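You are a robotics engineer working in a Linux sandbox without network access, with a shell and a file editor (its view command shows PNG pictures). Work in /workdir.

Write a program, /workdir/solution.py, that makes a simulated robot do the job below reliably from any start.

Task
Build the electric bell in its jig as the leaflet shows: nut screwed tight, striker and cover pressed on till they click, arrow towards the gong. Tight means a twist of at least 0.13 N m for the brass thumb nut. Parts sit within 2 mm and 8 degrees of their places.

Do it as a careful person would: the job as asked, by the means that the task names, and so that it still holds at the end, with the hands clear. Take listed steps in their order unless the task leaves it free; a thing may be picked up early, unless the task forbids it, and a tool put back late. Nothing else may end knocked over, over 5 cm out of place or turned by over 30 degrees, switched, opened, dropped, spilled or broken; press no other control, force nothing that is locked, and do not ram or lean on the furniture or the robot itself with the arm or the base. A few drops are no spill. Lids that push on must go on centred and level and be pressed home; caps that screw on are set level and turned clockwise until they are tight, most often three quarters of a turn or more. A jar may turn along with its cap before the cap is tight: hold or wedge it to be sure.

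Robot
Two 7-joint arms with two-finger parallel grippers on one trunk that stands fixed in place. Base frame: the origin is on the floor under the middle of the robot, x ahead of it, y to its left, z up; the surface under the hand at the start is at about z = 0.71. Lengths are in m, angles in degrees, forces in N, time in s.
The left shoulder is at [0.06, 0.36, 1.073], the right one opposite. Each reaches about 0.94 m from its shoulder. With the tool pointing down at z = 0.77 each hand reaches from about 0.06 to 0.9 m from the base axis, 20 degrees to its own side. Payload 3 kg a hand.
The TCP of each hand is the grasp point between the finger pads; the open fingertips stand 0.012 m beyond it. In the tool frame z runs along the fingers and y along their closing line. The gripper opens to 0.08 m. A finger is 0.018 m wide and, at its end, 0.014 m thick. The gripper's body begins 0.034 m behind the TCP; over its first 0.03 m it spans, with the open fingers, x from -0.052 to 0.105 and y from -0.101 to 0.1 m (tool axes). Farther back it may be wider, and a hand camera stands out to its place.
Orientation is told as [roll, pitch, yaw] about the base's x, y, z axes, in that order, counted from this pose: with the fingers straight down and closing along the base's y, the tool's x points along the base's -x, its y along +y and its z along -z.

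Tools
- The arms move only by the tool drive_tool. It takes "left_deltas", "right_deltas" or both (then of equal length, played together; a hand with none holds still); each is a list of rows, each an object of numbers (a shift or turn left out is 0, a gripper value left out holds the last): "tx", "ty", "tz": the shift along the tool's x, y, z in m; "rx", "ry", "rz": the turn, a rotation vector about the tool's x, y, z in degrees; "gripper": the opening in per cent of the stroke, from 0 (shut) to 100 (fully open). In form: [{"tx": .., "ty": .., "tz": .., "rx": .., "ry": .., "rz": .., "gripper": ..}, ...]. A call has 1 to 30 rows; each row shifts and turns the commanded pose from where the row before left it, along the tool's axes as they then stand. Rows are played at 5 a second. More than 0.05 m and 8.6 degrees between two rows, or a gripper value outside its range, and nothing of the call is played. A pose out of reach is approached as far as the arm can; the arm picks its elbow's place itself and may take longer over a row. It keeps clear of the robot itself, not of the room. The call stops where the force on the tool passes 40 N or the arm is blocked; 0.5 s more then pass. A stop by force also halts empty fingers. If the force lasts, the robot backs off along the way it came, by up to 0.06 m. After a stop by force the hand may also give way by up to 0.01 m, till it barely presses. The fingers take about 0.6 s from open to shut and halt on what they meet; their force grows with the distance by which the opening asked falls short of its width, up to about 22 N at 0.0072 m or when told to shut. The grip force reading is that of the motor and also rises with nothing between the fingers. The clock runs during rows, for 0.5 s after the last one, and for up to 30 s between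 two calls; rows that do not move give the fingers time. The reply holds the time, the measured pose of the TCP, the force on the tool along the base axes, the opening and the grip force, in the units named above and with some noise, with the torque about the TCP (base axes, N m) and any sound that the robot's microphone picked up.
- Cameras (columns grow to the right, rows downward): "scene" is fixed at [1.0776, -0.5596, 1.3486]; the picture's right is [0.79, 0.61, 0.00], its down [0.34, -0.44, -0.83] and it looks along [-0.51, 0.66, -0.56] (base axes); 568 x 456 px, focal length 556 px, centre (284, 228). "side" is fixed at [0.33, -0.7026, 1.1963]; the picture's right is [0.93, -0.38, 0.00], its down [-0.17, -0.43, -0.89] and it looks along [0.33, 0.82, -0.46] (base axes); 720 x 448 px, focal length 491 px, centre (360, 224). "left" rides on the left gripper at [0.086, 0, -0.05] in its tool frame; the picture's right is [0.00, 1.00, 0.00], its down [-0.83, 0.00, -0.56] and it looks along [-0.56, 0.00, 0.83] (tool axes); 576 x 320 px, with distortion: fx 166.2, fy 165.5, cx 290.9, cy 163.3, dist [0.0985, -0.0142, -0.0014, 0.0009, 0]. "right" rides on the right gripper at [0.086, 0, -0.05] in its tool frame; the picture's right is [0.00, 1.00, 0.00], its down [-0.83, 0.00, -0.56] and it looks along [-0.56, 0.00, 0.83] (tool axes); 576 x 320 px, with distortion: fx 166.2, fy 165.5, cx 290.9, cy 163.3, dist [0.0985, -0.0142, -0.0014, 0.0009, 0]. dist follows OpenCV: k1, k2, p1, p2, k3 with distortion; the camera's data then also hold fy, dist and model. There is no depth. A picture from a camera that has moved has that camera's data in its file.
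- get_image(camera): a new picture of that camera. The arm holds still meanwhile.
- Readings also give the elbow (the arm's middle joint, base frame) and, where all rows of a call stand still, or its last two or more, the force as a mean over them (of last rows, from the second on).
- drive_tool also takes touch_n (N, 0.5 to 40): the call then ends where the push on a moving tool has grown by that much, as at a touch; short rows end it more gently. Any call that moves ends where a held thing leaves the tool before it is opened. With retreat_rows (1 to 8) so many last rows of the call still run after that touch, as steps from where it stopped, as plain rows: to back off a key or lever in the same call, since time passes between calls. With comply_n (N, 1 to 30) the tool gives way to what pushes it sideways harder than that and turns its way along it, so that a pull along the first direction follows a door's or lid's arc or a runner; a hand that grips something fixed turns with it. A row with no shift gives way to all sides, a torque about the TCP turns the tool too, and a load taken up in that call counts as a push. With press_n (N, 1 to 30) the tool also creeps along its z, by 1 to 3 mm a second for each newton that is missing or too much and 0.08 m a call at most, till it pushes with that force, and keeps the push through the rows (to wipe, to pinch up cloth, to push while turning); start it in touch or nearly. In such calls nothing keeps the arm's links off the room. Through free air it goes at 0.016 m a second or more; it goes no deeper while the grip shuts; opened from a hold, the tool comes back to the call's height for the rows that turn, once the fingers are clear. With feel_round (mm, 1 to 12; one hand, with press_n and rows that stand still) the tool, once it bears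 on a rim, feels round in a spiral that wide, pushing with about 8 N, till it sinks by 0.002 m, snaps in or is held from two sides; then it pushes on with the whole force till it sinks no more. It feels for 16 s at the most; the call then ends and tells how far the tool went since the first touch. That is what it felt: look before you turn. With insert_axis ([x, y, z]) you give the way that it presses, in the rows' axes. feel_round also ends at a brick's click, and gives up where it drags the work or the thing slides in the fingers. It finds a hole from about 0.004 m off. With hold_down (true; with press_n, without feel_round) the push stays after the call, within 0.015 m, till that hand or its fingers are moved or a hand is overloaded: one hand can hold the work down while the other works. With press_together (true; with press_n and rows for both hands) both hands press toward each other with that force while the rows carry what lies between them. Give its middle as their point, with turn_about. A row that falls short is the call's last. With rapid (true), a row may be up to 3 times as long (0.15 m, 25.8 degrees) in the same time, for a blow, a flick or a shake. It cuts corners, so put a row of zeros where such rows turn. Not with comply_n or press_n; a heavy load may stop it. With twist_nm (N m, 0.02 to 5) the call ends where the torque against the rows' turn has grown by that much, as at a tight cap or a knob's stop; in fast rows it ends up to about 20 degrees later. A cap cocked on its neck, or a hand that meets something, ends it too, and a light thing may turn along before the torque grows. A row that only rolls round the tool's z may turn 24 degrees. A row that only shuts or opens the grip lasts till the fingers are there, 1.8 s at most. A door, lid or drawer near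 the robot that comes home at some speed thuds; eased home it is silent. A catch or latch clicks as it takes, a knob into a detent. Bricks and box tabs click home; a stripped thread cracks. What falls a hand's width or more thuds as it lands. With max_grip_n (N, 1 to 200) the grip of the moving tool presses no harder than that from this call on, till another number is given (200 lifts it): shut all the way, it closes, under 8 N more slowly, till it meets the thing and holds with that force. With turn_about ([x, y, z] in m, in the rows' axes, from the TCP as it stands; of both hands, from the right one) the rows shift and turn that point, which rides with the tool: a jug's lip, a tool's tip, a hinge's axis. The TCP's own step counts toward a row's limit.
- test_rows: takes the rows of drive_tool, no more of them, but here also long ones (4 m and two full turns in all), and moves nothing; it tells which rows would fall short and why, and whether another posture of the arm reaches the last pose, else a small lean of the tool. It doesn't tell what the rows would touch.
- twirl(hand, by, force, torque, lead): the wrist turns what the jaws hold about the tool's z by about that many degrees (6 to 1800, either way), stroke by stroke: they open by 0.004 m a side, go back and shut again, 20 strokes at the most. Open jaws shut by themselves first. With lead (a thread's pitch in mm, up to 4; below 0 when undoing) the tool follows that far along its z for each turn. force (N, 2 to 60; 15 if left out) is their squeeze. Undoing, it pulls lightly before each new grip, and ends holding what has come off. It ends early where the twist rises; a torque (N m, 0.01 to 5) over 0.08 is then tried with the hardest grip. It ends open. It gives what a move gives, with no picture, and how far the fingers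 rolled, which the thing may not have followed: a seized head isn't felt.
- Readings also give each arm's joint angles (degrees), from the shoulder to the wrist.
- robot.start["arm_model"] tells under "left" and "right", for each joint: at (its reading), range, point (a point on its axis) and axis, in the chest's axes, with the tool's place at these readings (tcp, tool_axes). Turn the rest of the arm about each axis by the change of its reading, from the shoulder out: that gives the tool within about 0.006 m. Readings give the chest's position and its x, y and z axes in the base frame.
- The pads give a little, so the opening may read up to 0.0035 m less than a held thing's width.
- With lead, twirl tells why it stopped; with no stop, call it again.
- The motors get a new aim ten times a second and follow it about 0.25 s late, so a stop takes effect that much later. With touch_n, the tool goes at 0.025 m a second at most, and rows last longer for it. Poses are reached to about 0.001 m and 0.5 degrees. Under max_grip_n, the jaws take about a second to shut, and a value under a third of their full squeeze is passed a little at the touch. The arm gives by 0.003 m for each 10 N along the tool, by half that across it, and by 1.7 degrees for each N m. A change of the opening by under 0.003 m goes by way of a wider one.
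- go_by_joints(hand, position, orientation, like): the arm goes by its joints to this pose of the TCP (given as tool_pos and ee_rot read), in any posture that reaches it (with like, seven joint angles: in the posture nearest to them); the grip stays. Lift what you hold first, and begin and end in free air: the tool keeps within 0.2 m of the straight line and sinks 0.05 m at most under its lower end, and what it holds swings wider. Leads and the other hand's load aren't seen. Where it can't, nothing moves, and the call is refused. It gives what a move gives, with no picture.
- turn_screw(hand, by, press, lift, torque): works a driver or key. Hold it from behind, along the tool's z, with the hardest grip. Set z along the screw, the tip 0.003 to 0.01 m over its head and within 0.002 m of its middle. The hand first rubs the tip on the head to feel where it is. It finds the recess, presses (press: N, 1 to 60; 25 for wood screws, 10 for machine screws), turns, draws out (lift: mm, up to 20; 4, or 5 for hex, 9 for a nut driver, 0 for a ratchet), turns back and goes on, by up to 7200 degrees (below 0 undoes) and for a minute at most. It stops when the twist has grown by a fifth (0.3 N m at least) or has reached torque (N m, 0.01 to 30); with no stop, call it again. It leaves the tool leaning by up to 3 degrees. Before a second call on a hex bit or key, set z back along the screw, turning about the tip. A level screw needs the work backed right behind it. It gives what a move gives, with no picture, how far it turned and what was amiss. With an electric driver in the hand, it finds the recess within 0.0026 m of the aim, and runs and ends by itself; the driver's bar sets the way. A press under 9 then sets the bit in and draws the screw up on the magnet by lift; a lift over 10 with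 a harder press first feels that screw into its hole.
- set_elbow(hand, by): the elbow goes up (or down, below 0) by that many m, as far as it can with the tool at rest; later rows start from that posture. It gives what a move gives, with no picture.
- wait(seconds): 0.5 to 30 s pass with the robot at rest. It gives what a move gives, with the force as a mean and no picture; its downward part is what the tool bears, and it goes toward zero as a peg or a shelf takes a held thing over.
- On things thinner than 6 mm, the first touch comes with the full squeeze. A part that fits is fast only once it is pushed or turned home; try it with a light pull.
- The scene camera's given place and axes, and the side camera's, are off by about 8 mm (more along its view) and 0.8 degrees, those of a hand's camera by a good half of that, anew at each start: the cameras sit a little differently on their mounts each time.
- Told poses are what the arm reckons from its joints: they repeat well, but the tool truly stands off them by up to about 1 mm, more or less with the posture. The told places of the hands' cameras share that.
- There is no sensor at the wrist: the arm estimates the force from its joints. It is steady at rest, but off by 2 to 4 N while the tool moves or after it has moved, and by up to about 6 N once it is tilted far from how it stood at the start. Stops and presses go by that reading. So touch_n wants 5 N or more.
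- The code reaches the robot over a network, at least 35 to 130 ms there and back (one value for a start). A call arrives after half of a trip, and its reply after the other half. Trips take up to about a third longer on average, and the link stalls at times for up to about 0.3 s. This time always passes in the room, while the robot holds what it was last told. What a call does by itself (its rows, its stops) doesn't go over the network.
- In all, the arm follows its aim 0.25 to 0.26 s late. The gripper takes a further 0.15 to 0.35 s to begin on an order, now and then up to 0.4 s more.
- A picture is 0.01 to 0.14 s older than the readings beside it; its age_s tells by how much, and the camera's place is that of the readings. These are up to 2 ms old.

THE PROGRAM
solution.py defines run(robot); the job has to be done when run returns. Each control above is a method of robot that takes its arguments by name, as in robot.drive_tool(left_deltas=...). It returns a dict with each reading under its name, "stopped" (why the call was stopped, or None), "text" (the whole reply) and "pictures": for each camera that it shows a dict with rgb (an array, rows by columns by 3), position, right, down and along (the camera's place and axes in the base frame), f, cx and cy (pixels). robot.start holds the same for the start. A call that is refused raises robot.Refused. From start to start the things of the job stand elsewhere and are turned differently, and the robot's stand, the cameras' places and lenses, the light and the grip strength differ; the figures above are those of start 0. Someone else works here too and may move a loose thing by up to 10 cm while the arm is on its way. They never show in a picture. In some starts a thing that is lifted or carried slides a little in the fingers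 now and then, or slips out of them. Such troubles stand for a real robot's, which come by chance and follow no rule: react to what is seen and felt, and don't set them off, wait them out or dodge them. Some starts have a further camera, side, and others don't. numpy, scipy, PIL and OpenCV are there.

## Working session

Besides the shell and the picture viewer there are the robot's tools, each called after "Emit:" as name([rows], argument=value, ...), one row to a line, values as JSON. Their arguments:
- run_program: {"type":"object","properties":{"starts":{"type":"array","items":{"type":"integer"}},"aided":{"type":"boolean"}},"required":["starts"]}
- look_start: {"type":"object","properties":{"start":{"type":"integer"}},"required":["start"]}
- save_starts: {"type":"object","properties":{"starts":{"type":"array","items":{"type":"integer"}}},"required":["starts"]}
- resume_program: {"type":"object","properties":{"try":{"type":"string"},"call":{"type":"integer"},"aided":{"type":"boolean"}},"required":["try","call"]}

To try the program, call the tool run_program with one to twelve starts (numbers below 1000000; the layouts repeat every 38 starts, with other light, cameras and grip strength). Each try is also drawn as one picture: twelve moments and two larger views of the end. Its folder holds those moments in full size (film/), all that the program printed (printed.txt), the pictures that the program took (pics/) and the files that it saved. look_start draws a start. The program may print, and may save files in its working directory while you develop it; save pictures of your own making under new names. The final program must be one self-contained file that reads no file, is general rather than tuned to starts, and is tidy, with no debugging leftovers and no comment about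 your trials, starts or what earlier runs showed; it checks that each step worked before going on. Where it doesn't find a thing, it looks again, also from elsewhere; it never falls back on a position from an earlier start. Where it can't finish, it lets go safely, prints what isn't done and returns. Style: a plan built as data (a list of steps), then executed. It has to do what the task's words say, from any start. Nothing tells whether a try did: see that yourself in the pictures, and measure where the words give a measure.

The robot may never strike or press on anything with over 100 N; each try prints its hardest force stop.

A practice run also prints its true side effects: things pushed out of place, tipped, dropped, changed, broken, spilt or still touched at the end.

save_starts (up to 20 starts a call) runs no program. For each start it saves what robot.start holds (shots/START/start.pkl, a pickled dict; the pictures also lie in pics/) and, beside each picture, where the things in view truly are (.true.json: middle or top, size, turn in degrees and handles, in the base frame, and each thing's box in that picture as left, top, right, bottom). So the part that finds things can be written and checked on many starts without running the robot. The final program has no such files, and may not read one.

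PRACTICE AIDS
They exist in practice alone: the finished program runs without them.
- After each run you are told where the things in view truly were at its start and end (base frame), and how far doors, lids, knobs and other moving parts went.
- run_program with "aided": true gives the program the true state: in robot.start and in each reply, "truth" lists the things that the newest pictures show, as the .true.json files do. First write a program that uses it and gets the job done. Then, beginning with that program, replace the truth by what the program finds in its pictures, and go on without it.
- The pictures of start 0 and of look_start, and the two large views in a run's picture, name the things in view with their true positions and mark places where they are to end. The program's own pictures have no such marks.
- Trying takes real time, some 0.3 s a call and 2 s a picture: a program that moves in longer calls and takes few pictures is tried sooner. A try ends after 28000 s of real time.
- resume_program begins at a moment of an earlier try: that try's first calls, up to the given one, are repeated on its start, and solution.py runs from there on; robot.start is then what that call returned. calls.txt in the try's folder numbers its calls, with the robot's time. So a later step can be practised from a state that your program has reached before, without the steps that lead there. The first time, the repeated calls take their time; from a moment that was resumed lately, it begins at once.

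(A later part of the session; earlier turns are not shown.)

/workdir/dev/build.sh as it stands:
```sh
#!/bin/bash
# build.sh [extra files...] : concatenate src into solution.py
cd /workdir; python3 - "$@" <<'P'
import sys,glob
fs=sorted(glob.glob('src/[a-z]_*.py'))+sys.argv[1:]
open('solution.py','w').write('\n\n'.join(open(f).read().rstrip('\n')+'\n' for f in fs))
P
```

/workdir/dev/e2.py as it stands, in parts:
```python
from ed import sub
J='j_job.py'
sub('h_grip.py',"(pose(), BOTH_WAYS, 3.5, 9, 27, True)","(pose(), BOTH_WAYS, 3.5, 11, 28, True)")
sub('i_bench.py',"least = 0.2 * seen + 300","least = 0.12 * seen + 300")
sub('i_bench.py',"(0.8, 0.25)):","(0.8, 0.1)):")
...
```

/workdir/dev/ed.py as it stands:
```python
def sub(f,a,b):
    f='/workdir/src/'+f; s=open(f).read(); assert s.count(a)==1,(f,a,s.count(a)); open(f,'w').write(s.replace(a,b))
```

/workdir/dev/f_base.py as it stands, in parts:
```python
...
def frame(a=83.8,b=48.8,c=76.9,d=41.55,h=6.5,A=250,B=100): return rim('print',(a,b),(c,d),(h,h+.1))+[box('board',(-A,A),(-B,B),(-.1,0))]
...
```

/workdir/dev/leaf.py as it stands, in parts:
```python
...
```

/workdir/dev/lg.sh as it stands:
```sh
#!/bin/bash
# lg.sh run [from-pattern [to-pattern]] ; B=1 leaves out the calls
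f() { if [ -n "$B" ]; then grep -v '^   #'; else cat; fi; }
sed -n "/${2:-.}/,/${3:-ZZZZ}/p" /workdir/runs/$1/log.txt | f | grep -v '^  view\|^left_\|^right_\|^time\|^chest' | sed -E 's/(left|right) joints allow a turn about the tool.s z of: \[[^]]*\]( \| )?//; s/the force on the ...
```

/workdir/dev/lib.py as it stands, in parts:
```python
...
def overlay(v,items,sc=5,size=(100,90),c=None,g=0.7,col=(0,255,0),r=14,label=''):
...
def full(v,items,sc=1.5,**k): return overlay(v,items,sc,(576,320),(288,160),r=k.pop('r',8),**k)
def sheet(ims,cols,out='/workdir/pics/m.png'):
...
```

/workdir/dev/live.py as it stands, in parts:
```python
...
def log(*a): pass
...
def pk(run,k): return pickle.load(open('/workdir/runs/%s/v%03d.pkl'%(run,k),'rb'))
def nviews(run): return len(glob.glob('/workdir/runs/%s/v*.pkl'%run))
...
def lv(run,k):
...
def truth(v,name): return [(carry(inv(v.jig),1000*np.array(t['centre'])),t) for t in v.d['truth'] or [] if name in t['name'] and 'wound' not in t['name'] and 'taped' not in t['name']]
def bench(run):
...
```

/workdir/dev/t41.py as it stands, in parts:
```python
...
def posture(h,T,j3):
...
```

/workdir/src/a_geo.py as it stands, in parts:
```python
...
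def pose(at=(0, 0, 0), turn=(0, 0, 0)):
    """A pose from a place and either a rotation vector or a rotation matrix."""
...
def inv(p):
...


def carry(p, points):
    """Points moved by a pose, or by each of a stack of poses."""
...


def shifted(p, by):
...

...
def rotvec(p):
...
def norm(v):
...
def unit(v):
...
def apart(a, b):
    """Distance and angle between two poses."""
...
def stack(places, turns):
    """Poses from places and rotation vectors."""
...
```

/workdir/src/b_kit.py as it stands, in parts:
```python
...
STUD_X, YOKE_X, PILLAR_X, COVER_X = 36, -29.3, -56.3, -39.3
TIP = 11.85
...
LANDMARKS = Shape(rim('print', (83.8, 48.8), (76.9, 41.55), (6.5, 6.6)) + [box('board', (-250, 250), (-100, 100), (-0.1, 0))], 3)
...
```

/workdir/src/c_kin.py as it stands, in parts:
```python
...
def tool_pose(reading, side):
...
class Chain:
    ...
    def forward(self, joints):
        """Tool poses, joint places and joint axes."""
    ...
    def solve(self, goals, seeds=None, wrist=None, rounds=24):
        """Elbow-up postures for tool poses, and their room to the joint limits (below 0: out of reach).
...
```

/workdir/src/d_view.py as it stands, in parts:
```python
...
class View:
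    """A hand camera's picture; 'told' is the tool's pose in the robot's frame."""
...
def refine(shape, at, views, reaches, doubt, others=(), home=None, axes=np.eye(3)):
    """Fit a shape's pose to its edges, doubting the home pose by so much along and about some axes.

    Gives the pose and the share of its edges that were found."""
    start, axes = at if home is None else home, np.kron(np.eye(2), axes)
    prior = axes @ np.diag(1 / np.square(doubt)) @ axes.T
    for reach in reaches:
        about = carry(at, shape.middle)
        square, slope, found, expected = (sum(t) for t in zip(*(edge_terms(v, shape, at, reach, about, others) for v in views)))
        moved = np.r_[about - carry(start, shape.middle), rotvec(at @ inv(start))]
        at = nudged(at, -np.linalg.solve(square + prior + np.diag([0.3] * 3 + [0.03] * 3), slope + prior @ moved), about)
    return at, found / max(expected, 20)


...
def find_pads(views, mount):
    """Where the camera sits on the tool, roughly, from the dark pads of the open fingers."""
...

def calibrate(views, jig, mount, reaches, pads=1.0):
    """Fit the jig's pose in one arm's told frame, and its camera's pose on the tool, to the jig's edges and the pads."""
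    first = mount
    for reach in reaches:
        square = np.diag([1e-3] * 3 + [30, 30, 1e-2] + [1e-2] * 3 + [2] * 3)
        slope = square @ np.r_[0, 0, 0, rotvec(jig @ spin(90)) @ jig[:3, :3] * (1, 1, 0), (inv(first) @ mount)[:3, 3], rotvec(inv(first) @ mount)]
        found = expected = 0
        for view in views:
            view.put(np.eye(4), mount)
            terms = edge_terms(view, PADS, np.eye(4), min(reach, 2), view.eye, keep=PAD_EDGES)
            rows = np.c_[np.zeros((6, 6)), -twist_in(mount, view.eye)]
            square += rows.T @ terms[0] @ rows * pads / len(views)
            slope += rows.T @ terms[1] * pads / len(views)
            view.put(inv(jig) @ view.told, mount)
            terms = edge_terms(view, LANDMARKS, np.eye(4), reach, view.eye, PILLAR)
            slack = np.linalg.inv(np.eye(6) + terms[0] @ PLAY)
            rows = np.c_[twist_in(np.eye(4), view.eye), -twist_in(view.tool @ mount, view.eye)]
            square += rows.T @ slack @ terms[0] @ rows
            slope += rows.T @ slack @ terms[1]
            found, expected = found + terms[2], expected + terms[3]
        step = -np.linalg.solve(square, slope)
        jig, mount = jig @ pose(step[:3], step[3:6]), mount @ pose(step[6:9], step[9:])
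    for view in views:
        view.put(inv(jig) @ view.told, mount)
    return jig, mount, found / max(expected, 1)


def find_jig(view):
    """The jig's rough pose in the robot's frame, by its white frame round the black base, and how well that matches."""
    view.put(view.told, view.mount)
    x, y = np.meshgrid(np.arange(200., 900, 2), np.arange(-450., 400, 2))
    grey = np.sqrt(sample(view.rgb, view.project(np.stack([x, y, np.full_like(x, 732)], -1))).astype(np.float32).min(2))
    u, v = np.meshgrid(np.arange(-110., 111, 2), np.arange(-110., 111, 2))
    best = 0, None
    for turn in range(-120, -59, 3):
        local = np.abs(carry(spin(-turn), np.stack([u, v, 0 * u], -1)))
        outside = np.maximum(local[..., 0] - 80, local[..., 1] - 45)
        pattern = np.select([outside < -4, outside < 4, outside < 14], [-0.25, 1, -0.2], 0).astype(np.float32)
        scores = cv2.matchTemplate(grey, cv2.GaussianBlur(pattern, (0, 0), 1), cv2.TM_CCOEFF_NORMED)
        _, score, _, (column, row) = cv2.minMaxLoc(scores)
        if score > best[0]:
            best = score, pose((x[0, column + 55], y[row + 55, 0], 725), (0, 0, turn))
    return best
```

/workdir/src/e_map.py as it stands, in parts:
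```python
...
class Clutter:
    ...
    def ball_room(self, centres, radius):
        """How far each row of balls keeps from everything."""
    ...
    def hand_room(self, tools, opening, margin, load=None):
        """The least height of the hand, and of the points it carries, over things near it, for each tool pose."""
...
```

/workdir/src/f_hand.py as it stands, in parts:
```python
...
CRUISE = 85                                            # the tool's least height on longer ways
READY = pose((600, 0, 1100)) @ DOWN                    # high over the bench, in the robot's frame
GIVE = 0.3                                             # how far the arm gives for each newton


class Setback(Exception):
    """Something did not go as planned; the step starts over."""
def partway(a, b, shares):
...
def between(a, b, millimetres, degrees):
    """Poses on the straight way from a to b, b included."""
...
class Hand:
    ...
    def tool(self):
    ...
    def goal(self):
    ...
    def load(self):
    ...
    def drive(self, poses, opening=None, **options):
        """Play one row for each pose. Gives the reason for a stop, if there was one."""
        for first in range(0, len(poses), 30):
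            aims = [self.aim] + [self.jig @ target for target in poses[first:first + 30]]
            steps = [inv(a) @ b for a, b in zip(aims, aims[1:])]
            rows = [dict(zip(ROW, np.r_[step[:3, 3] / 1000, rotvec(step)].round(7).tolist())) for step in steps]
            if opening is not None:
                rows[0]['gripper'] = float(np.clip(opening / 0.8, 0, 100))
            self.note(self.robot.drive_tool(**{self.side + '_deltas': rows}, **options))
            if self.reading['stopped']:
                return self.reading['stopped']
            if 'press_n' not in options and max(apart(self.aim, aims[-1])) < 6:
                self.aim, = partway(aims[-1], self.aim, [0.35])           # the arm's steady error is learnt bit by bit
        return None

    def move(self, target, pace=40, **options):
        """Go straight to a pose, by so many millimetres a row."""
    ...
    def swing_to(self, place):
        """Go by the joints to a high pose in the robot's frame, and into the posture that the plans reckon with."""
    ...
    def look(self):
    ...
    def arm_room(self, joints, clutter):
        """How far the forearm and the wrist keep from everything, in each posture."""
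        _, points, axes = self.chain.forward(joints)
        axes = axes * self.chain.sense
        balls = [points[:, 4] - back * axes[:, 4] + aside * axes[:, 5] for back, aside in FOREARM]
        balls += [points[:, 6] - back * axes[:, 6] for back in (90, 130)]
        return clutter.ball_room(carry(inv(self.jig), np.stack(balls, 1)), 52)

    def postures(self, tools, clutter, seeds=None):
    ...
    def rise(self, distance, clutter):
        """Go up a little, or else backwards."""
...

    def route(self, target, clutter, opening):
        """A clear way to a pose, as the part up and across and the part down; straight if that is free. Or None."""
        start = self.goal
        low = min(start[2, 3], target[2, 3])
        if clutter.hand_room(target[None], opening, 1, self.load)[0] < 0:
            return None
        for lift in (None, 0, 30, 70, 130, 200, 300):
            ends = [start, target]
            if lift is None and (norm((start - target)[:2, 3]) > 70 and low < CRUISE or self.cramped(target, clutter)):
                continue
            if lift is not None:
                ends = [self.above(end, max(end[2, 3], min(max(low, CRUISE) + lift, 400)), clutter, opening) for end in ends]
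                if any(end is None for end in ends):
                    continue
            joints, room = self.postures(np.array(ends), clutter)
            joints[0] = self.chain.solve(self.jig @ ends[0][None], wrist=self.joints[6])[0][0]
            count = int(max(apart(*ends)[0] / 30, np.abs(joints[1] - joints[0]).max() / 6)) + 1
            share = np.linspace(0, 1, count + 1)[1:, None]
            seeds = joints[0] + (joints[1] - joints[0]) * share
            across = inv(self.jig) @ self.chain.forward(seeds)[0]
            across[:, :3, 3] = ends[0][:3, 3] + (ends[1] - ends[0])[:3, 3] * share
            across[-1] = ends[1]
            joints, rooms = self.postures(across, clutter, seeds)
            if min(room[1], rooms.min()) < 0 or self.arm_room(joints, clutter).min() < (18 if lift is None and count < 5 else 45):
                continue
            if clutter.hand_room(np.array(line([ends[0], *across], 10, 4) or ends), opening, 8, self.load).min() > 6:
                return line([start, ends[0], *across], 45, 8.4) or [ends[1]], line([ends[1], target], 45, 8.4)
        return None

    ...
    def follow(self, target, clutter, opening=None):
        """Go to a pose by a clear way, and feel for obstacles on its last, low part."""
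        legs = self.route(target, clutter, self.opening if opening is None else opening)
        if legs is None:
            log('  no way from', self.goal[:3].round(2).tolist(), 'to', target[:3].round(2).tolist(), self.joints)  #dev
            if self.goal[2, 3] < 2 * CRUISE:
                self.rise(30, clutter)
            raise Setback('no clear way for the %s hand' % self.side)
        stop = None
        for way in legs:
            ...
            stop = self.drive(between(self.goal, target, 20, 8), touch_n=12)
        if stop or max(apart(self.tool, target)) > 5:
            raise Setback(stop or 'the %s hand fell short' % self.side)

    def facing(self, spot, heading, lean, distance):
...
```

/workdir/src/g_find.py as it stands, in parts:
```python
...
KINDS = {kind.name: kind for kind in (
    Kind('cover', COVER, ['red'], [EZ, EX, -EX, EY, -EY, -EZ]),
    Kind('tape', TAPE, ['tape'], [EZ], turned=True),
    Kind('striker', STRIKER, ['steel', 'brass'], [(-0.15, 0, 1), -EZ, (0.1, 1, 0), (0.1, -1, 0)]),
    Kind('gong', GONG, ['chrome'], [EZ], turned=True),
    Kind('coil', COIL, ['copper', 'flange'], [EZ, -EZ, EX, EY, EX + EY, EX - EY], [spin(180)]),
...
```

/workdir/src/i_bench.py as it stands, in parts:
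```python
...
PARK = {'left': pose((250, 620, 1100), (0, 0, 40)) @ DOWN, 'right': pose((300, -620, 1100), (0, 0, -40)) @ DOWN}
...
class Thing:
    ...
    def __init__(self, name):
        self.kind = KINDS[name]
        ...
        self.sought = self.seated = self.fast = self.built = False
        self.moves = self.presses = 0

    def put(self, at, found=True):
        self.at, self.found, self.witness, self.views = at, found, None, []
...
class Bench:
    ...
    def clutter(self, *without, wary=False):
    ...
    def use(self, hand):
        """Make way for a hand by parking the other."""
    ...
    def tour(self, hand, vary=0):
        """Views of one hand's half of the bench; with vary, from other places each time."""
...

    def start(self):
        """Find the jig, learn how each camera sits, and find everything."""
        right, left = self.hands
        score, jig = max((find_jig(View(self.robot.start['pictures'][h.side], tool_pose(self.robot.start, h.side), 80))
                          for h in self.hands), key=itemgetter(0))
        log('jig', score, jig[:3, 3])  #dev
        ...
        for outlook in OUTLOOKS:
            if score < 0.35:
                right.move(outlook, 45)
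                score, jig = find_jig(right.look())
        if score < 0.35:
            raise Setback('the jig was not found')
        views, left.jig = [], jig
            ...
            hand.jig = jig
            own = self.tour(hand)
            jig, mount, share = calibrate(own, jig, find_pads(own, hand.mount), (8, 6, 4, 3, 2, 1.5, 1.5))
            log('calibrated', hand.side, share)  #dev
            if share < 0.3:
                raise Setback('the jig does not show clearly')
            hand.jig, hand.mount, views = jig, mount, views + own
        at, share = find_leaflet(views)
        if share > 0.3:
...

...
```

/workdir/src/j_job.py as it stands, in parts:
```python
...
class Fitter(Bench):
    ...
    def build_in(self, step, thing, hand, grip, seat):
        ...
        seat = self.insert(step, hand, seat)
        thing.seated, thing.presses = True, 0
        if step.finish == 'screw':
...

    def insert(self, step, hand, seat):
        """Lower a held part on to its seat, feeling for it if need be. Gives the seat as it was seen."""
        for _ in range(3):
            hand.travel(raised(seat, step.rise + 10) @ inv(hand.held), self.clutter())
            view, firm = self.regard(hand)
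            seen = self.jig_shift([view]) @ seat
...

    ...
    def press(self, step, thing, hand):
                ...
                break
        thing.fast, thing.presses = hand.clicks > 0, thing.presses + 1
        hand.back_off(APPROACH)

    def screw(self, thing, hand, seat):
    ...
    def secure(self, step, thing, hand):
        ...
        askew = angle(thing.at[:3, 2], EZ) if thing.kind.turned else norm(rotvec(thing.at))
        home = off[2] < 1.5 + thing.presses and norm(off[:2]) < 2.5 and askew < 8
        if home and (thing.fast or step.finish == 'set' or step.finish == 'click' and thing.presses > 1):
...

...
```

```bash
cd /workdir/dev && cat > t51.py <<'E'
from live import *
run='018_start34'
st=pickle.load(open('/workdir/shots/34/start.pkl','rb'))
ims=[]
for k in (0,1,2,5):
    d=pk(run,k); v=View(d['picture'],d['told'],d['opening']); v.name=str(k)
    j=pose((434,-34,725),(0,0,-90)) if k==0 else d['jig']
    if k==0: s,j=find_jig(v); print(s,j[:3,3],rotvec(j))
    v.put(inv(j)@v.told,v.mount); ims.append(full(v,[(LANDMARKS,np.eye(4))],1.3))
    print([(t['name'],t['centre']) for t in d['truth'] if 'base' in t['name']])
sheet(ims,2)
for side in ('left','right'):
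    s,j=find_jig(View(st['pictures'][side],tool_pose(st,side),80)); print(side,s,j[:3,3],rotvec(j))
E
python3 t51.py
```

```text
0.6060205698013306 [424. -32. 725.] [  0.   0. -90.]
[]
[('black bell base', [0.435, -0.027, 0.747])]
[('black bell base', [0.435, -0.027, 0.747])]
[('black bell base', [0.435, -0.027, 0.747])]
left 0.32151326537132263 [434. -34. 725.] [ -0.  -0. -93.]
right 0.2972780168056488 [426. -32. 725.] [  0.   0. -90.]
```

View /workdir/pics/m.png

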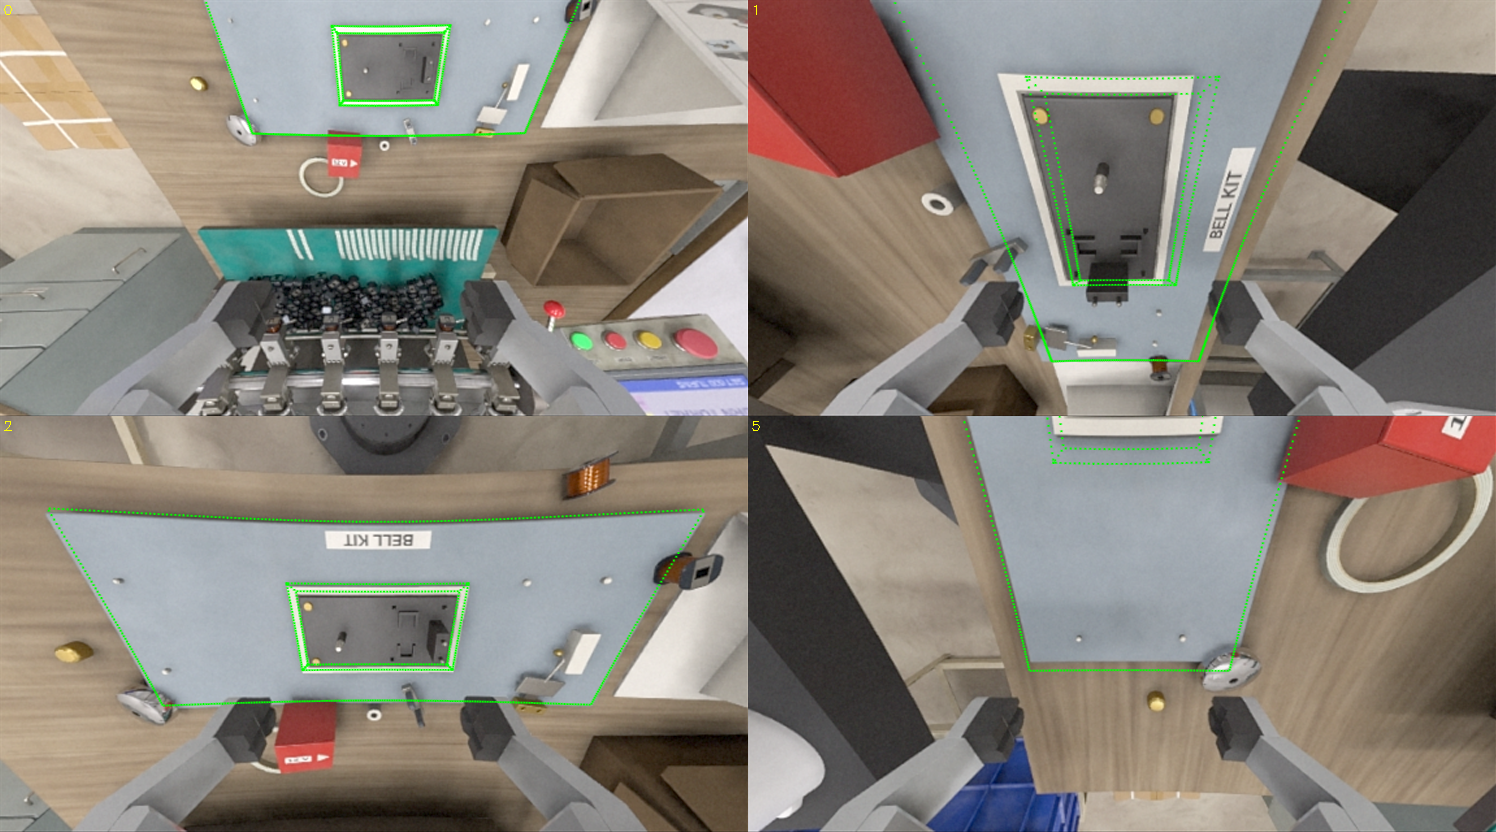

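```bash
cd /workdir/dev && grep "#87 \|#86 \|#85 " ../runs/018_start24/calls.txt | head -3; sed -n 85,89p ../runs/018_start24/calls.txt | cut -c1-200; cat > t52.py <<'E'
from live import *
b,vs=bench('018_start24'); r,l=b.hands
v=lv('018_start24',18); T=v.tool.copy(); T[:3,3]=(-255.3,-125.9,95.3)
seed=r.chain.solve(r.jig@T[None])[0]; print(seed)
s=seed.copy(); s[0,:3]=(58,63,25)
j,room=r.chain.solve(r.jig@T[None],s,rounds=5); print(j,room)
for jj in (seed,j):
  tools,points,axes=r.chain.forward(jj); print('right',points[0].round(),tools[0,:3,3])
jl=l.chain.solve(PARK['left'][None])[0]; tl,pl,al=l.chain.forward(jl); print(jl); print('left',pl[0].round(),tl[0,:3,3])
print(r.chain.low,r.chain.high)
E
python3 t52.py; ls ../runs/018_start24/film
```

```text
85 196.5 s drive_tool
86 198.3 s drive_tool
87 200.5 s drive_tool
88 201.3 s drive_tool
89 202.7 s drive_tool
[[ 72.36  59.97  -0.93  62.25 -25.43  66.63 -63.37]]
[[ 63.87  61.02  13.53  61.32 -38.57  70.13 -58.76]] [31.32]
right [[  60. -360. 1073.]
 [  60. -360. 1073.]
 [ 143.  -99. 1231.]
 [ 157.  -60. 1160.]
 [ 273.  290. 1025.]
 [ 273.  290. 1025.]
 [ 323.  351.  911.]] [358.72 328.32 820.42]
right [[  60. -360. 1073.]
 [  60. -360. 1073.]
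 [ 182. -112. 1226.]
 [ 182.  -68. 1156.]
 [ 280.  290. 1027.]
 [ 280.  290. 1027.]
 [ 323.  351.  911.]] [358.72 328.32 820.42]
[[-53.84 -43.     0.   152.93  -0.    70.08 -13.8 ]]
left [[  60.  360. 1073.]
 [  60.  360. 1073.]
 [ -67.  186. 1304.]
 [ -32.  235. 1360.]
 [ 198.  549. 1307.]
 [ 198.  549. 1307.]
 [ 250.  620. 1200.]] [ 250.  620. 1100.]
[-164.  -99. -164.    6. -164.  -33. -209.] [164.  99. 164. 174. 164. 179. 119.]
00_0s.png
01_18s.png
02_31s.png
03_50s.png
04_87s.png
05_107s.png
06_120s.png
07_152s.png
08_173s.png
09_211s.png
10_234s.png
11_277s.png
```

View /workdir/runs/018_start24/film/09_211s.png

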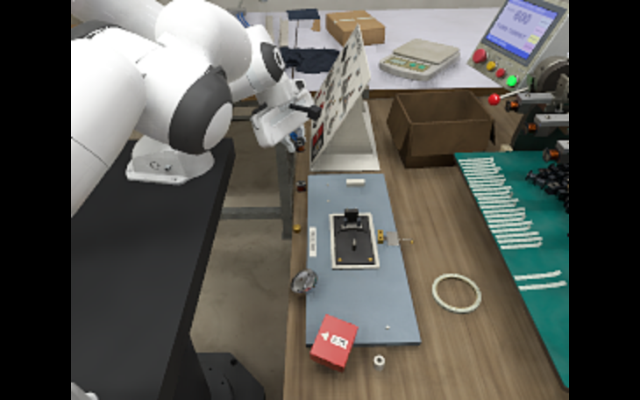

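```bash
cd /workdir/dev && cat > e3.py <<'E'
from ed import sub
H='f_hand.py'
sub(H,'''            if self.reading['stopped']:
                return self.reading['stopped']
            if 'press_n' not in options and max(apart(self.aim, aims[-1])) < 6:
                self.aim, = partway(aims[-1], self.aim, [0.35])           # the arm's steady error is learnt bit by bit
        return None
''','''            if self.reading['stopped'] or 'press_n' in options:
                return self.reading['stopped']
            if max(apart(self.aim, aims[-1])) > 6:
                return FELL_SHORT
            self.aim, = partway(aims[-1], self.aim, [0.35])               # the arm's steady error is learnt bit by bit
        return None
''')
sub(H,'''GIVE = 0.3                                             # how far the arm gives for each newton
''','''GIVE = 0.3                                             # how far the arm gives for each newton
FELL_SHORT = 'the hand fell short of its aim'
''')
sub(H,'''        """How far the forearm and the wrist keep from everything, in each posture."""''','''        """How far the forearm and the wrist keep from everything, the other arm's column too, in each posture."""''')
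sub(H,'''        return clutter.ball_room(carry(inv(self.jig), np.stack(balls, 1)), 52)
''','''        across = norm((points[:, 4] - points[:, 0] * (1, -1, 1))[:, :2]) - 270
        return np.minimum(clutter.ball_room(carry(inv(self.jig), np.stack(balls, 1)), 52), across)
''')
sub(H,'''    def route(self, target''','''    def withdraw(self, clutter):
        """Go a little way towards the high pose over the bench, or else up."""
        target = shifted(self.goal, 40 * unit((inv(self.jig) @ READY - self.goal)[:3, 3]))
        if clutter.hand_room(np.array(between(self.goal, target, 5, 8)), self.opening, 4, self.load).min() > 2:
            self.move(target, 10)
        elif self.goal[2, 3] < 2 * CRUISE:
            self.rise(30, clutter)

    def route(self, target''')
sub(H,'''            if self.goal[2, 3] < 2 * CRUISE:
                self.rise(30, clutter)
            raise Setback('no clear''','''            self.withdraw(clutter)
            raise Setback('no clear''')
sub(H,'''        if stop or max(apart(self.tool, target)) > 5:
            raise Setback(stop or 'the %s hand fell short' % self.side)
''','''        if stop == FELL_SHORT:
            self.withdraw(clutter)
        if stop:
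            raise Setback(stop)
''')
sub('d_view.py','''def find_jig(view):
    """The jig's rough pose in the robot's frame, by its white frame round the black base, and how well that matches."""
    view.put(view.told, view.mount)
''','''def find_jig(view, mount):
    """How well the white frame round the black base matches in a view, and the jig's rough pose in the robot's frame."""
    view.put(view.told, mount)
''')
sub('d_view.py','''    for view in views:
        view.put(inv(jig) @ view.told, mount)
    return jig, mount, found / max(expected, 1)
''','''    return found / max(expected, 1), jig, mount
''')
sub('d_view.py','''    """Fit the jig's pose in one arm's told frame, and its camera's pose on the tool, to the jig's edges and the pads."""''','''    """Fit the jig's pose in one arm's told frame, and its camera's pose on the tool, to the jig's edges and the pads.

    Gives the share of the edges that were found, and the two poses."""''')
sub('d_view.py',"def calibrate(views, jig, mount, reaches, pads=1.0):","def calibrate(views, jig, mount):")
sub('d_view.py','''    for reach in reaches:
        square = np.diag([1e-3]''','''    for reach in (8, 6, 4, 3, 2, 1.5, 1.5):
        square = np.diag([1e-3]''')
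sub('d_view.py',"rows * pads / len(views)","rows / len(views)")
sub('d_view.py',"terms[1] * pads / len(views)","terms[1] / len(views)")
sub('i_bench.py','''        score, jig = max((find_jig(View(self.robot.start['pictures'][h.side], tool_pose(self.robot.start, h.side), 80))
                          for h in self.hands), key=itemgetter(0))''','''        score, jig = max((find_jig(View(self.robot.start['pictures'][h.side], tool_pose(self.robot.start, h.side), 80), h.mount)
                          for h in self.hands), key=itemgetter(0))''')
sub('i_bench.py','''            if score < 0.35:
                right.move(outlook, 45)
                score, jig = find_jig(right.look())
''','''            if score < 0.35:
                self.use(right)
                right.swing_to(outlook)
                score, jig = find_jig(right.look(), right.mount)
''')
sub('i_bench.py','''            own = self.tour(hand)
            jig, mount, share = calibrate(own, jig, find_pads(own, hand.mount), (8, 6, 4, 3, 2, 1.5, 1.5))
            log('calibrated', hand.side, share)  #dev
            if share < 0.3:
                raise Setback('the jig does not show clearly')
            hand.jig, hand.mount, views = jig, mount, views + own
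''','''            views += self.survey(hand, vary)
            jig = hand.jig
''')
sub('i_bench.py','''    def start(self):
        """Find the jig, learn how each camera sits, and find everything."""''','''    def survey(self, hand, vary):
        """A hand's round of views, from which it learns just where the jig is and how its camera sits."""
        views = self.tour(hand, vary)
        if len(views) < 3:
            raise Setback('the %s hand cannot get round the jig' % hand.side)
        mount = find_pads(views, hand.mount)
        guesses = [hand.jig] + [find_jig(view, mount)[1] for view in views[:2]]
        share, jig, mount = max((calibrate(views, guess, mount) for guess in guesses), key=itemgetter(0))
        log('calibrated', hand.side, share)  #dev
        if share < 0.35:
            raise Setback('the jig does not show clearly')
        hand.jig, hand.mount = jig, mount
        for view in views:
            view.put(inv(jig) @ view.told, mount)
        return views

    def start(self, vary):
        """Find the jig, learn how each camera sits, and find everything; with vary, from other places than before."""''')
sub('j_job.py','''    for _ in range(3):
        try:
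            fitter.start()''','''    for vary in (0, 0.5, 0.5):
        try:
            fitter.start(vary)''')
sub('d_view.py',"    best = 0, None\n","    best = 0, np.eye(4)\n")
E
python3 e3.py; sed -i 's/out\[side\]=calibrate(vs,vs\[0\].d\[.jig.\],find_pads(vs,vs\[0\].d\[.mount.\]),(8,6,4,3,2,1.5,1.5))\[:2\]/out[side]=calibrate(vs,vs[0].d["jig"],find_pads(vs,vs[0].d["mount"]))[1:]/' live.py; grep -h "calibrated\|^jig" ../runs/01[5-8]*/log.txt | awk '{printf "%s %.2f; ", ($1=="jig"?"\njig":$2), ($1=="jig"?$2:$3)}'; sed -n '/def start/,/def find/p' ../src/i_bench.py
cat > t53.py <<'E'
from live import *
rng=np.random.default_rng(0)
runs=[r.split('/')[-1] for r in sorted(glob.glob('/workdir/runs/01[78]_*'))]
for run in runs[int(sys.argv[1])::2]:
    ds=[pk(run,k) for k in range(min(11,nviews(run)))]
    if ds[0]['told'][2,3]>1090 and np.allclose(ds[0]['jig'],np.eye(4)): ds=ds[1:]
    for side in ('right','left'):
        own=[d for d in ds[:10] if d['side']==side][:5]
        if len(own)<5: continue
        vs=[View(d['picture'],d['told'],d['opening']) for d in own]; t=time.time()
        m=find_pads(vs,own[0]['mount']); g=[find_jig(v,m) for v in vs[:2]]
        res=[calibrate(vs,j,m) for j in [own[0]['jig']]+[a[1] for a in g]]; best=max(res,key=itemgetter(0))
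        print(run,side,'share',np.round([r[0] for r in res],2),'jig score',np.round([a[0] for a in g],2),'guess err',np.round([apart(j,best[1])[0] for j in [own[0]['jig']]+[a[1] for a in g]],1),'res diff',np.round([apart(r[1],best[1])[0] for r in res],1),'%.0fs'%(time.time()-t),flush=True)
E
export OMP_NUM_THREADS=1 OPENBLAS_NUM_THREADS=1; (timeout 560 python3 t53.py 0 > /tmp/a.txt 2>&1 & timeout 560 python3 t53.py 1 > /tmp/b.txt 2>&1; wait); cat /tmp/a.txt /tmp/b.txt
```

```text
jig 0.62; right 0.69; left 0.73; 
jig 0.46; right 0.70; left 0.74; 
jig 0.54; right 0.69; left 0.70; 
jig 0.60; right 0.69; left 0.71; 
jig 0.51; right 0.71; left 0.71; 
jig 0.54; right 0.67; left 0.70; 
jig 0.63; right 0.75; left 0.71; 
jig 0.53; right 0.69; left 0.70; 
jig 0.56; right 0.68; left 0.72; 
jig 0.56; right 0.73; left 0.70; 
jig 0.63; right 0.81; left 0.75; 
jig 0.50; right 0.73; left 0.67; 
jig 0.60; right 0.70; left 0.68; 
jig 0.57; right 0.74; left 0.74; 
jig 0.55; right 0.77; left 0.75; 
jig 0.61; right 0.73; left 0.67; 
jig 0.58; right 0.71; left 0.75; 
jig 0.58; right 0.72; left 0.73; 
jig 0.62; right 0.74; left 0.73; 
jig 0.59; right 0.70; left 0.75; 
jig 0.60; right 0.79; left 0.76; 
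jig 0.55; right 0.64; left 0.72; 
jig 0.32; right 0.24; 
jig 0.32; 
jig 0.32; 
jig 0.61; right 0.68; left 0.73;     def start(self, vary):
        """Find the jig, learn how each camera sits, and find everything; with vary, from other places than before."""
        right, left = self.hands
        score, jig = max((find_jig(View(self.robot.start['pictures'][h.side], tool_pose(self.robot.start, h.side), 80), h.mount)
                          for h in self.hands), key=itemgetter(0))
        log('jig', score, jig[:3, 3])  #dev
        if self.active is None:
            left.swing_to(PARK['left'])
            self.active = right
        for outlook in OUTLOOKS:
            if score < 0.35:
                self.use(right)
                right.swing_to(outlook)
                score, jig = find_jig(right.look(), right.mount)
        if score < 0.35:
            raise Setback('the jig was not found')
        views, left.jig = [], jig
        for hand in self.hands:
            hand.jig = jig
            views += self.survey(hand, vary)
            jig = hand.jig
        at, share = find_leaflet(views)
        if share > 0.3:
            self.leaflet = [s.moved(at) for s in LEAFLET]
        self.find(self.things, views, self.things, 0.25)

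    def find(self, things, views, wanted, bar):
017_start11 right share [0.68 0.68 0.68] jig score [0.47 0.56] guess err [5.2 1.2 1.2] res diff [0. 0. 0.] 1s
017_start11 left share [0.72 0.72 0.72] jig score [0.46 0.51] guess err [0.9 2.  1.7] res diff [0. 0. 0.] 1s
017_start25 right share [0.81 0.81 0.81] jig score [0.47 0.58] guess err [3.3 1.4 1.2] res diff [0. 0. 0.] 1s
017_start25 left share [0.75 0.75 0.75] jig score [0.54 0.61] guess err [0.9 1.1 1.1] res diff [0. 0. 0.] 1s
017_start3 right share [0.7 0.7 0.7] jig score [0.45 0.54] guess err [6.5 2.1 1.8] res diff [0. 0. 0.] 1s
017_start3 left share [0.68 0.68 0.68] jig score [0.48 0.52] guess err [2.  2.6 1.2] res diff [0. 0. 0.] 1s
017_start36 right share [0.77 0.77 0.77] jig score [0.42 0.5 ] guess err [7.8 2.  0.9] res diff [0. 0. 0.] 1s
017_start36 left share [0.75 0.75 0.75] jig score [0.49 0.54] guess err [1.4 1.8 1.1] res diff [0. 0. 0.] 1s
018_start10 right share [0.71 0.71 0.71] jig score [0.46 0.56] guess err [2.9 1.7 1.1] res diff [0. 0. 0.] 1s
018_start10 left share [0.75 0.75 0.75] jig score [0.54 0.58] guess err [1.2 0.7 3. ] res diff [0. 0. 0.] 1s
018_start20 right share [0.74 0.74 0.74] jig score [0.39 0.52] guess err [3.3 1.7 1.7] res diff [0. 0. 0.] 1s
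018_start20 left share [0.73 0.73 0.73] jig score [0.48 0.5 ] guess err [0.8 1.3 1.4] res diff [0. 0. 0.] 1s
018_start28 right share [0.79 0.79 0.79] jig score [0.45 0.57] guess err [3.2 1.7 1.8] res diff [0. 0. 0.] 1s
018_start28 left share [0.76 0.76 0.76] jig score [0.55 0.56] guess err [0.6 1.8 1.5] res diff [0. 0. 0.] 2s
018_start34 right share [0.24 0.67 0.67] jig score [0.45 0.53] guess err [12.1  1.7  1.7] res diff [10.5  0.   0. ] 1s
017_start14 right share [0.73 0.73 0.73] jig score [0.48 0.54] guess err [3.5 1.5 1.5] res diff [0. 0. 0.] 1s
017_start14 left share [0.7 0.7 0.7] jig score [0.48 0.53] guess err [0.7 1.8 1.5] res diff [0. 0. 0.] 1s
017_start26 right share [0.73 0.74 0.74] jig score [0.47 0.56] guess err [7.6 1.6 1.6] res diff [0. 0. 0.] 1s
017_start26 left share [0.67 0.67 0.67] jig score [0.47 0.51] guess err [0.5 1.7 1.7] res diff [0. 0. 0.] 1s
017_start30 right share [0.74 0.74 0.74] jig score [0.49 0.53] guess err [5.6 1.4 1.4] res diff [0. 0. 0.] 1s
017_start30 left share [0.74 0.74 0.74] jig score [0.47 0.49] guess err [0.7 1.6 1.6] res diff [0. 0. 0.] 1s
017_start9 right share [0.73 0.73 0.73] jig score [0.44 0.58] guess err [5.1 1.9 1.8] res diff [0. 0. 0.] 1s
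017_start9 left share [0.67 0.67 0.67] jig score [0.54 0.57] guess err [0.6 1.7 1.6] res diff [0. 0. 0.] 1s
018_start12 right share [0.72 0.72 0.72] jig score [0.39 0.49] guess err [5.9 1.4 1.6] res diff [0. 0. 0.] 2s
018_start12 left share [0.73 0.73 0.73] jig score [0.53 0.54] guess err [1.1 1.7 1.6] res diff [0. 0. 0.] 1s
018_start24 right share [0.7 0.7 0.7] jig score [0.47 0.58] guess err [1.6 3.4 3.2] res diff [0. 0. 0.] 1s
018_start24 left share [0.75 0.75 0.75] jig score [0.52 0.57] guess err [1.1 1.9 2.7] res diff [0. 0. 0.] 1s
018_start31 right share [0.64 0.65 0.65] jig score [0.44 0.52] guess err [6.5 1.5 1.5] res diff [0.1 0.  0. ] 2s
018_start31 left share [0.72 0.72 0.72] jig score [0.51 0.55] guess err [1.  1.5 1.3] res diff [0. 0. 0.] 2s
018_start9 right share [0.68 0.68 0.68] jig score [0.43 0.57] guess err [5.1 1.8 1.6] res diff [0. 0. 0.] 1s
018_start9 left share [0.73 0.73 0.73] jig score [0.54 0.58] guess err [0.5 1.8 1.6] res diff [0. 0. 0.] 1s
```

```bash
cd /workdir && for s in 20 10; do echo == $s; B=1 dev/lg.sh 018_start$s | grep "SETBACK\|move\|inserted\|felt\|seat fit\|pressed\|set down\|no way\|twisted\|refused" | sed 's/ raw.*//' | cut -c1-120; done; cd dev; python3 leaf.py 018_start9 018_start20 018_start28 018_start31 018_start10 018_start12 018_start24| tail
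```

```text
== 20
 move ('shift', 'yoke', 'left')
 move ('shift', 'yoke', 'right')
 move ('shift', 'yoke', 'right')
 set down at [150. -30. 15.38] tilt 11.899999999999997
 move ('build_in', 'yoke', 'right')
 move ('build_in', 'yoke', 'right')
 inserted, left [-0.13 0.14 0.11]
 seat fit [0.22] [-0.67 0.1 3. ] [-1.01 0.53 -0.4 ]
 pressed 10 [-0.77 0.53 -2.36] clicks 0
 seat fit [0.23] [-0.76 0.3 2.87] [-0.73 0.33 -0.44]
 move ('build_in', 'yoke', 'right')
 move ('build_in', 'yoke', 'right')
 inserted, left [-0.55 0.37 6.05]
 felt, left [0.65 -0.82 0.05]
 seat fit [0.27] [-0.69 -0.63 2.8 ] [-1.4 1.11 0.03]
 pressed 10 [-0.57 0.49 -2.34] clicks 0
 seat fit [0.25] [-0.53 -0.51 2.7 ] [-1.75 0.75 -0.57]
 move ('build_in', 'yoke', 'right')
 move ('build_in', 'yoke', 'right')
SETBACK stopped in row 6 (right hand): the held thing left the tool; the commanded pose is now the measured one
 seat fit [0.28] [0.24 0.01 0.44] [0.44 0.43 -0.76]
 move ('build_in', 'coil', 'left')
 move ('build_in', 'coil', 'left')
SETBACK stopped in row 9 (left hand): the held thing left the tool; the commanded pose is now the measured one
 seat fit [-0.66 -0.62 -0.65 -0.62 -0.65] [0.09 -0.15 17.53] [179.85 -0.96 2.13]
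SETBACK the coil is not in its seat
 move ('shift', 'coil', 'left')
 move ('shift', 'coil', 'right')
 move ('shift', 'coil', 'right')
 set down at [-140. 10. 11.51] tilt 10.399999999999993
 move ('build_in', 'coil', 'right')
 move ('build_in', 'coil', 'right')
 inserted, left [0.14 0.44 12.02]
 seat fit [0.3 -0.09 0.34 -0.09 -0.06] [0.13 -0.01 0.95] [0.47 0.12 -0.93]
 move ('build_in', 'coil', 'right')
 move ('build_in', 'coil', 'right')
 inserted, left [-0.11 0.19 11.3 ]
 seat fit [0.23 -0.19 0.18 -0.2 -0.18] [-0.91 0.49 0.75] [0.76 1.53 -0.02]
 move ('build_in', 'spacer', 'right')
 move ('build_in', 'spacer', 'right')
 inserted, left [0.05 0.39 0.2 ]
 seat fit [0.83] [0.62 0.56 0.39] [1.5 -0.76 0.29]
 move ('build_in', 'gong', 'right')
 move ('build_in', 'gong', 'right')
 inserted, left [0.06 0.12 0.22]
 seat fit [0.82] [0.23 -0.43 -0.38] [-2.85 -1.98 -1.52]
 move ('build_in', 'nut', 'right')
 move ('build_in', 'nut', 'right')
 inserted, left [0.31 0.06 6.26]
 seat fit [1.39 1.42 1.37 1.1 1.05] [0.04 0.06 -0.99] [-0.71 -0.64 0.58]
 move ('build_in', 'striker', 'left')
 move ('build_in', 'striker', 'left')
 inserted, left [0.56 -0.05 1.72]
 pressed 20 [0.54 0.6 1.65] clicks 1
 seat fit [0.66] [0.29 0.14 0.9 ] [-0.32 0.71 0.16]
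 move ('build_in', 'cover', 'right')
 move ('build_in', 'cover', 'right')
 inserted, left [-0.29 0.1 0.82]
 pressed 20 [-0.21 1.06 0.36] clicks 1
 seat fit [2.14 0.65 2.13] [-0.19 0.37 0.39] [-0.26 0.13 0.13]
== 10
 move ('shift', 'yoke', 'right')
 move ('shift', 'yoke', 'right')
 set down at [150. -20. 14.5] tilt 0.0
 move ('build_in', 'yoke', 'right')
 move ('build_in', 'yoke', 'right')
 inserted, left [0.81 0.22 0.65]
 seat fit [0.4] [-0.02 -0.36 -0.77] [-0.08 -0.41 0.63]
 move ('build_in', 'coil', 'right')
 move ('build_in', 'coil', 'right')
 inserted, left [-0.07 -0.11 12.02]
 seat fit [0.34 -0.03 0.37 -0.03 0.01] [0.37 -0.16 0.88] [0.28 0.98 -0.39]
 move ('build_in', 'coil', 'right')
 move ('build_in', 'coil', 'right')
 inserted, left [0.19 -0.1 12.23]
 seat fit [0.33 -0.12 0.26 -0.03 0.01] [0.11 0.13 0.93] [0.22 0.13 -0.43]
 move ('build_in', 'spacer', 'right')
 move ('build_in', 'spacer', 'right')
 inserted, left [-0.27 0.28 0.3 ]
 seat fit [0.98] [-0.2 0.04 0.66] [-1. 0.67 -0.59]
 move ('build_in', 'gong', 'right')
 move ('build_in', 'gong', 'right')
SETBACK stopped in row 10 (right hand): the held thing left the tool; the commanded pose is now the measured one
 seat fit [-0.83] [0.22 0.73 3.34] [1.65 0.45 0.5 ]
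SETBACK the gong is not in its seat
 move ('build_in', 'gong', 'right')
 move ('build_in', 'gong', 'right')
 inserted, left [-0.58 0.48 0.8 ]
 seat fit [0.93] [-0.13 0.09 1.08] [-0.01 -1.17 -0.42]
 move ('build_in', 'nut', 'right')
 move ('build_in', 'nut', 'right')
 inserted, left [-0.07 0.12 5.8 ]
 seat fit [1.46 1.45 1.41 1.21 1.21] [0.26 -0.35 0.65] [-2.26 -1.43 -0.06]
 move ('build_in', 'striker', 'left')
 move ('build_in', 'striker', 'left')
 inserted, left [0.34 0.44 0.29]
 pressed 20 [0.26 0.26 1.01] clicks 1
 seat fit [0.6] [-0.01 -0.07 0.75] [-0.24 0.98 0.41]
 move ('build_in', 'cover', 'left')
 move ('build_in', 'cover', 'left')
SETBACK stopped in row 6 (left hand): the held thing left the tool; the commanded pose is now the measured one
 move ('build_in', 'cover', 'right')
 inserted, left [0.1 0.35 0.4 ]
 pressed 20 [0.12 0.35 0.22] clicks 1
 seat fit [2.22 0.68 2.21] [-0.38 0.28 0.67] [-0.07 -0.14 -0.02]
018_start10 started masking tape roll v065 -> v066 [ 0. -1.  0.  0.]
```

```bash
cd /workdir/dev && grep -B8 -m1 "seat fit" ../runs/018_start20/log.txt | grep view; cat > t54.py <<'E'
from live import *
run='018_start20'; ks=list(map(int,sys.argv[1:]))
k=KINDS['yoke']; ims=[]
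for n in ks:
    v=lv(run,n); print([c.round(1) for c,_ in truth(v,'yoke')])
    c=np.array([YOKE_X,0,20.])
    ims+=[overlay(v,[],5,(90,70),c),overlay(v,[(k,pose((YOKE_X,0,8)))],5,(90,70),c,r=10),overlay(v,[(k,pose((YOKE_X-.6,0,11.4)))],5,(90,70),c,r=10)]
sheet(ims,3)
E
python3 t54.py $(grep -B8 -m1 "seat fit" ../runs/018_start20/log.txt | grep view | awk '{print $2}')
```

```text
  view 20 right [-27.43   5.51  99.59]
  view 21 right [-35.53   0.51  99.99]
[array([-27.6,  -0. ,  22.1])]
[array([-27.6,  -0. ,  22.1])]
```

View /workdir/pics/m.png

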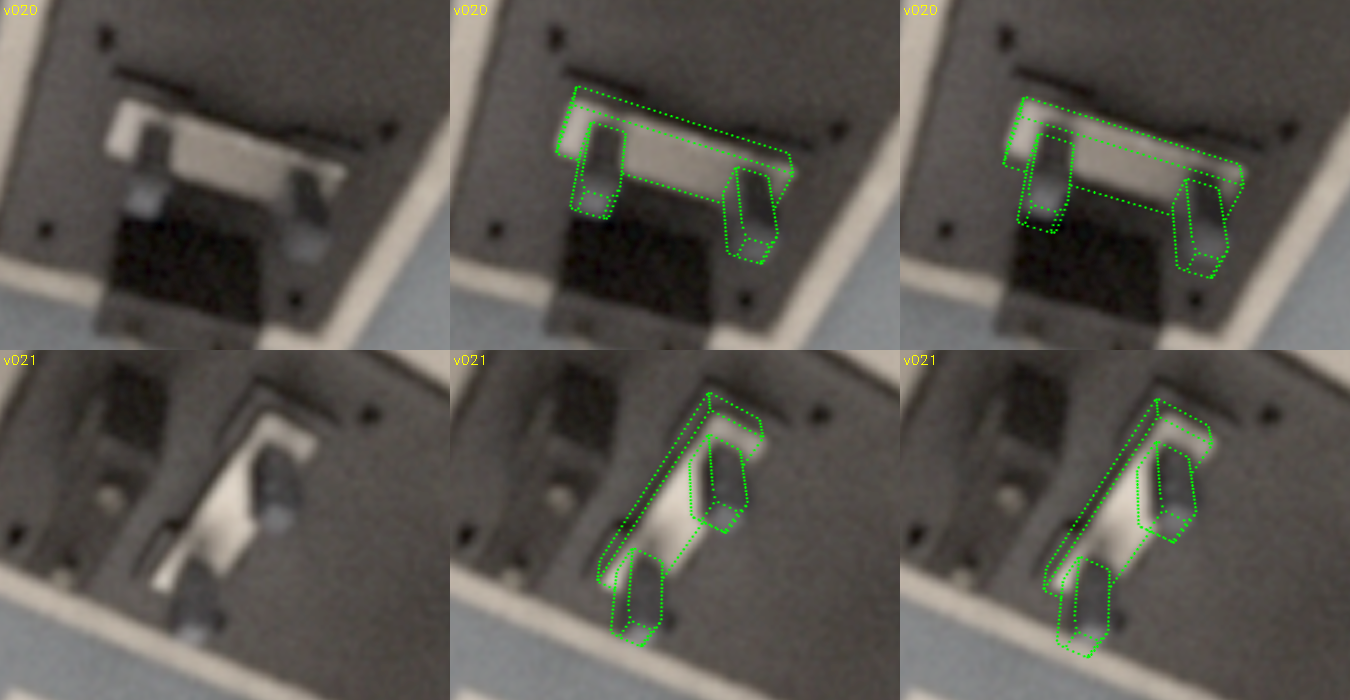

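```bash
cd /workdir/dev && cat > e4.py <<'E'
from ed import sub
J='j_job.py'
sub('i_bench.py','''        self.moves = self.presses = 0
''','''        self.moves = self.presses = 0
        self.felt = np.inf                                # how far from its seat's height the fingertips found it
''')
sub(J,"thing.seated, thing.presses = True, 0","thing.seated, thing.presses, thing.felt = True, 0, np.inf")
sub(J,'''        thing.fast, thing.presses = hand.clicks > 0, thing.presses + 1
''','''        thing.fast, thing.presses = hand.clicks > 0, thing.presses + 1
        thing.felt = abs(hand.tool[2, 3] - TIP - step.top - step.seat[2])
''')
sub(J,"home = off[2] < 1.5 + thing.presses and","home = min(off[2], thing.felt) < 1.5 + thing.presses and")
E
python3 e4.py; cd ..; sed -n '/def secure/,/def finish/p' src/j_job.py; grep -h "pressed" runs/01[578]*/log.txt | awk '{print $2, $(NF-2), $NF}' | sort | uniq -c | sort -k2,2 -k3,3n | awk '{printf "%s:%s:%s  ", $2,$3,$4}'
```

```text
    def secure(self, step, thing, hand):
        """See how a part sits in its seat, and make it fast or press it down if it needs that."""
        seat, at = pose(step.seat), self.seat_fit(step, thing, hand)
        if at is None:
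            thing.seated = thing.found = False
            raise Setback('the %s is not in its seat' % step.part)
        thing.at = min(at @ thing.kind.twins, key=lambda at: norm(rotvec(at)))
        off = (thing.at - seat)[:3, 3]
        askew = angle(thing.at[:3, 2], EZ) if thing.kind.turned else norm(rotvec(thing.at))
        home = min(off[2], thing.felt) < 1.5 + thing.presses and norm(off[:2]) < 2.5 and askew < 8
        if home and (thing.fast or step.finish == 'set' or step.finish == 'click' and thing.presses > 1):
            thing.at, thing.built = seat, True
        elif thing.fast and thing.presses > 2:
            raise Setback('the %s is fast but does not sit right' % step.part)
        elif askew > 20 or thing.presses > (2 if step.finish == 'click' else 0) and step.finish != 'screw':
            thing.seated = False
        elif step.finish == 'screw':
            hand.ease(self.reach_over(step, hand, thing.at[:3, 3] + (0, 0, 15), 30), 2)
            self.screw(thing, hand, raised(thing.at, -off[2]))
        else:
            self.press(step, thing, hand)

    def finish(self):
10:-7.51]:0  10:-2.36]:0  10:-2.34]:0  20:-0.13]:1  20:-0.03]:1  20:]:1  20:0.08]:1  20:0.14]:1  20:0.17]:1  20:0.19]:1  20:0.2]:1  20:0.21]:1  20:0.22]:1  20:0.24]:1  20:0.26]:1  20:0.33]:1  20:0.34]:1  20:0.36]:1  20:0.38]:1  20:0.42]:1  20:0.44]:1  20:0.45]:1  20:0.46]:1  20:0.51]:1  20:0.52]:1  20:0.55]:1  20:0.68]:1  20:0.72]:1  20:0.77]:1  20:0.78]:1  20:0.79]:1  20:0.81]:1  20:0.82]:1  20:0.83]:1  20:0.86]:1  20:0.93]:1  20:0.94]:1  20:0.96]:1  20:1.01]:1  20:1.06]:1  20:1.65]:1  
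```

```bash
cd /workdir && dev/build.sh dev/rec.py dev/wrap.py && python3 -c "import solution"; rm -rf runs/00[1-8]_*/pics
```

```text
(no output)
```

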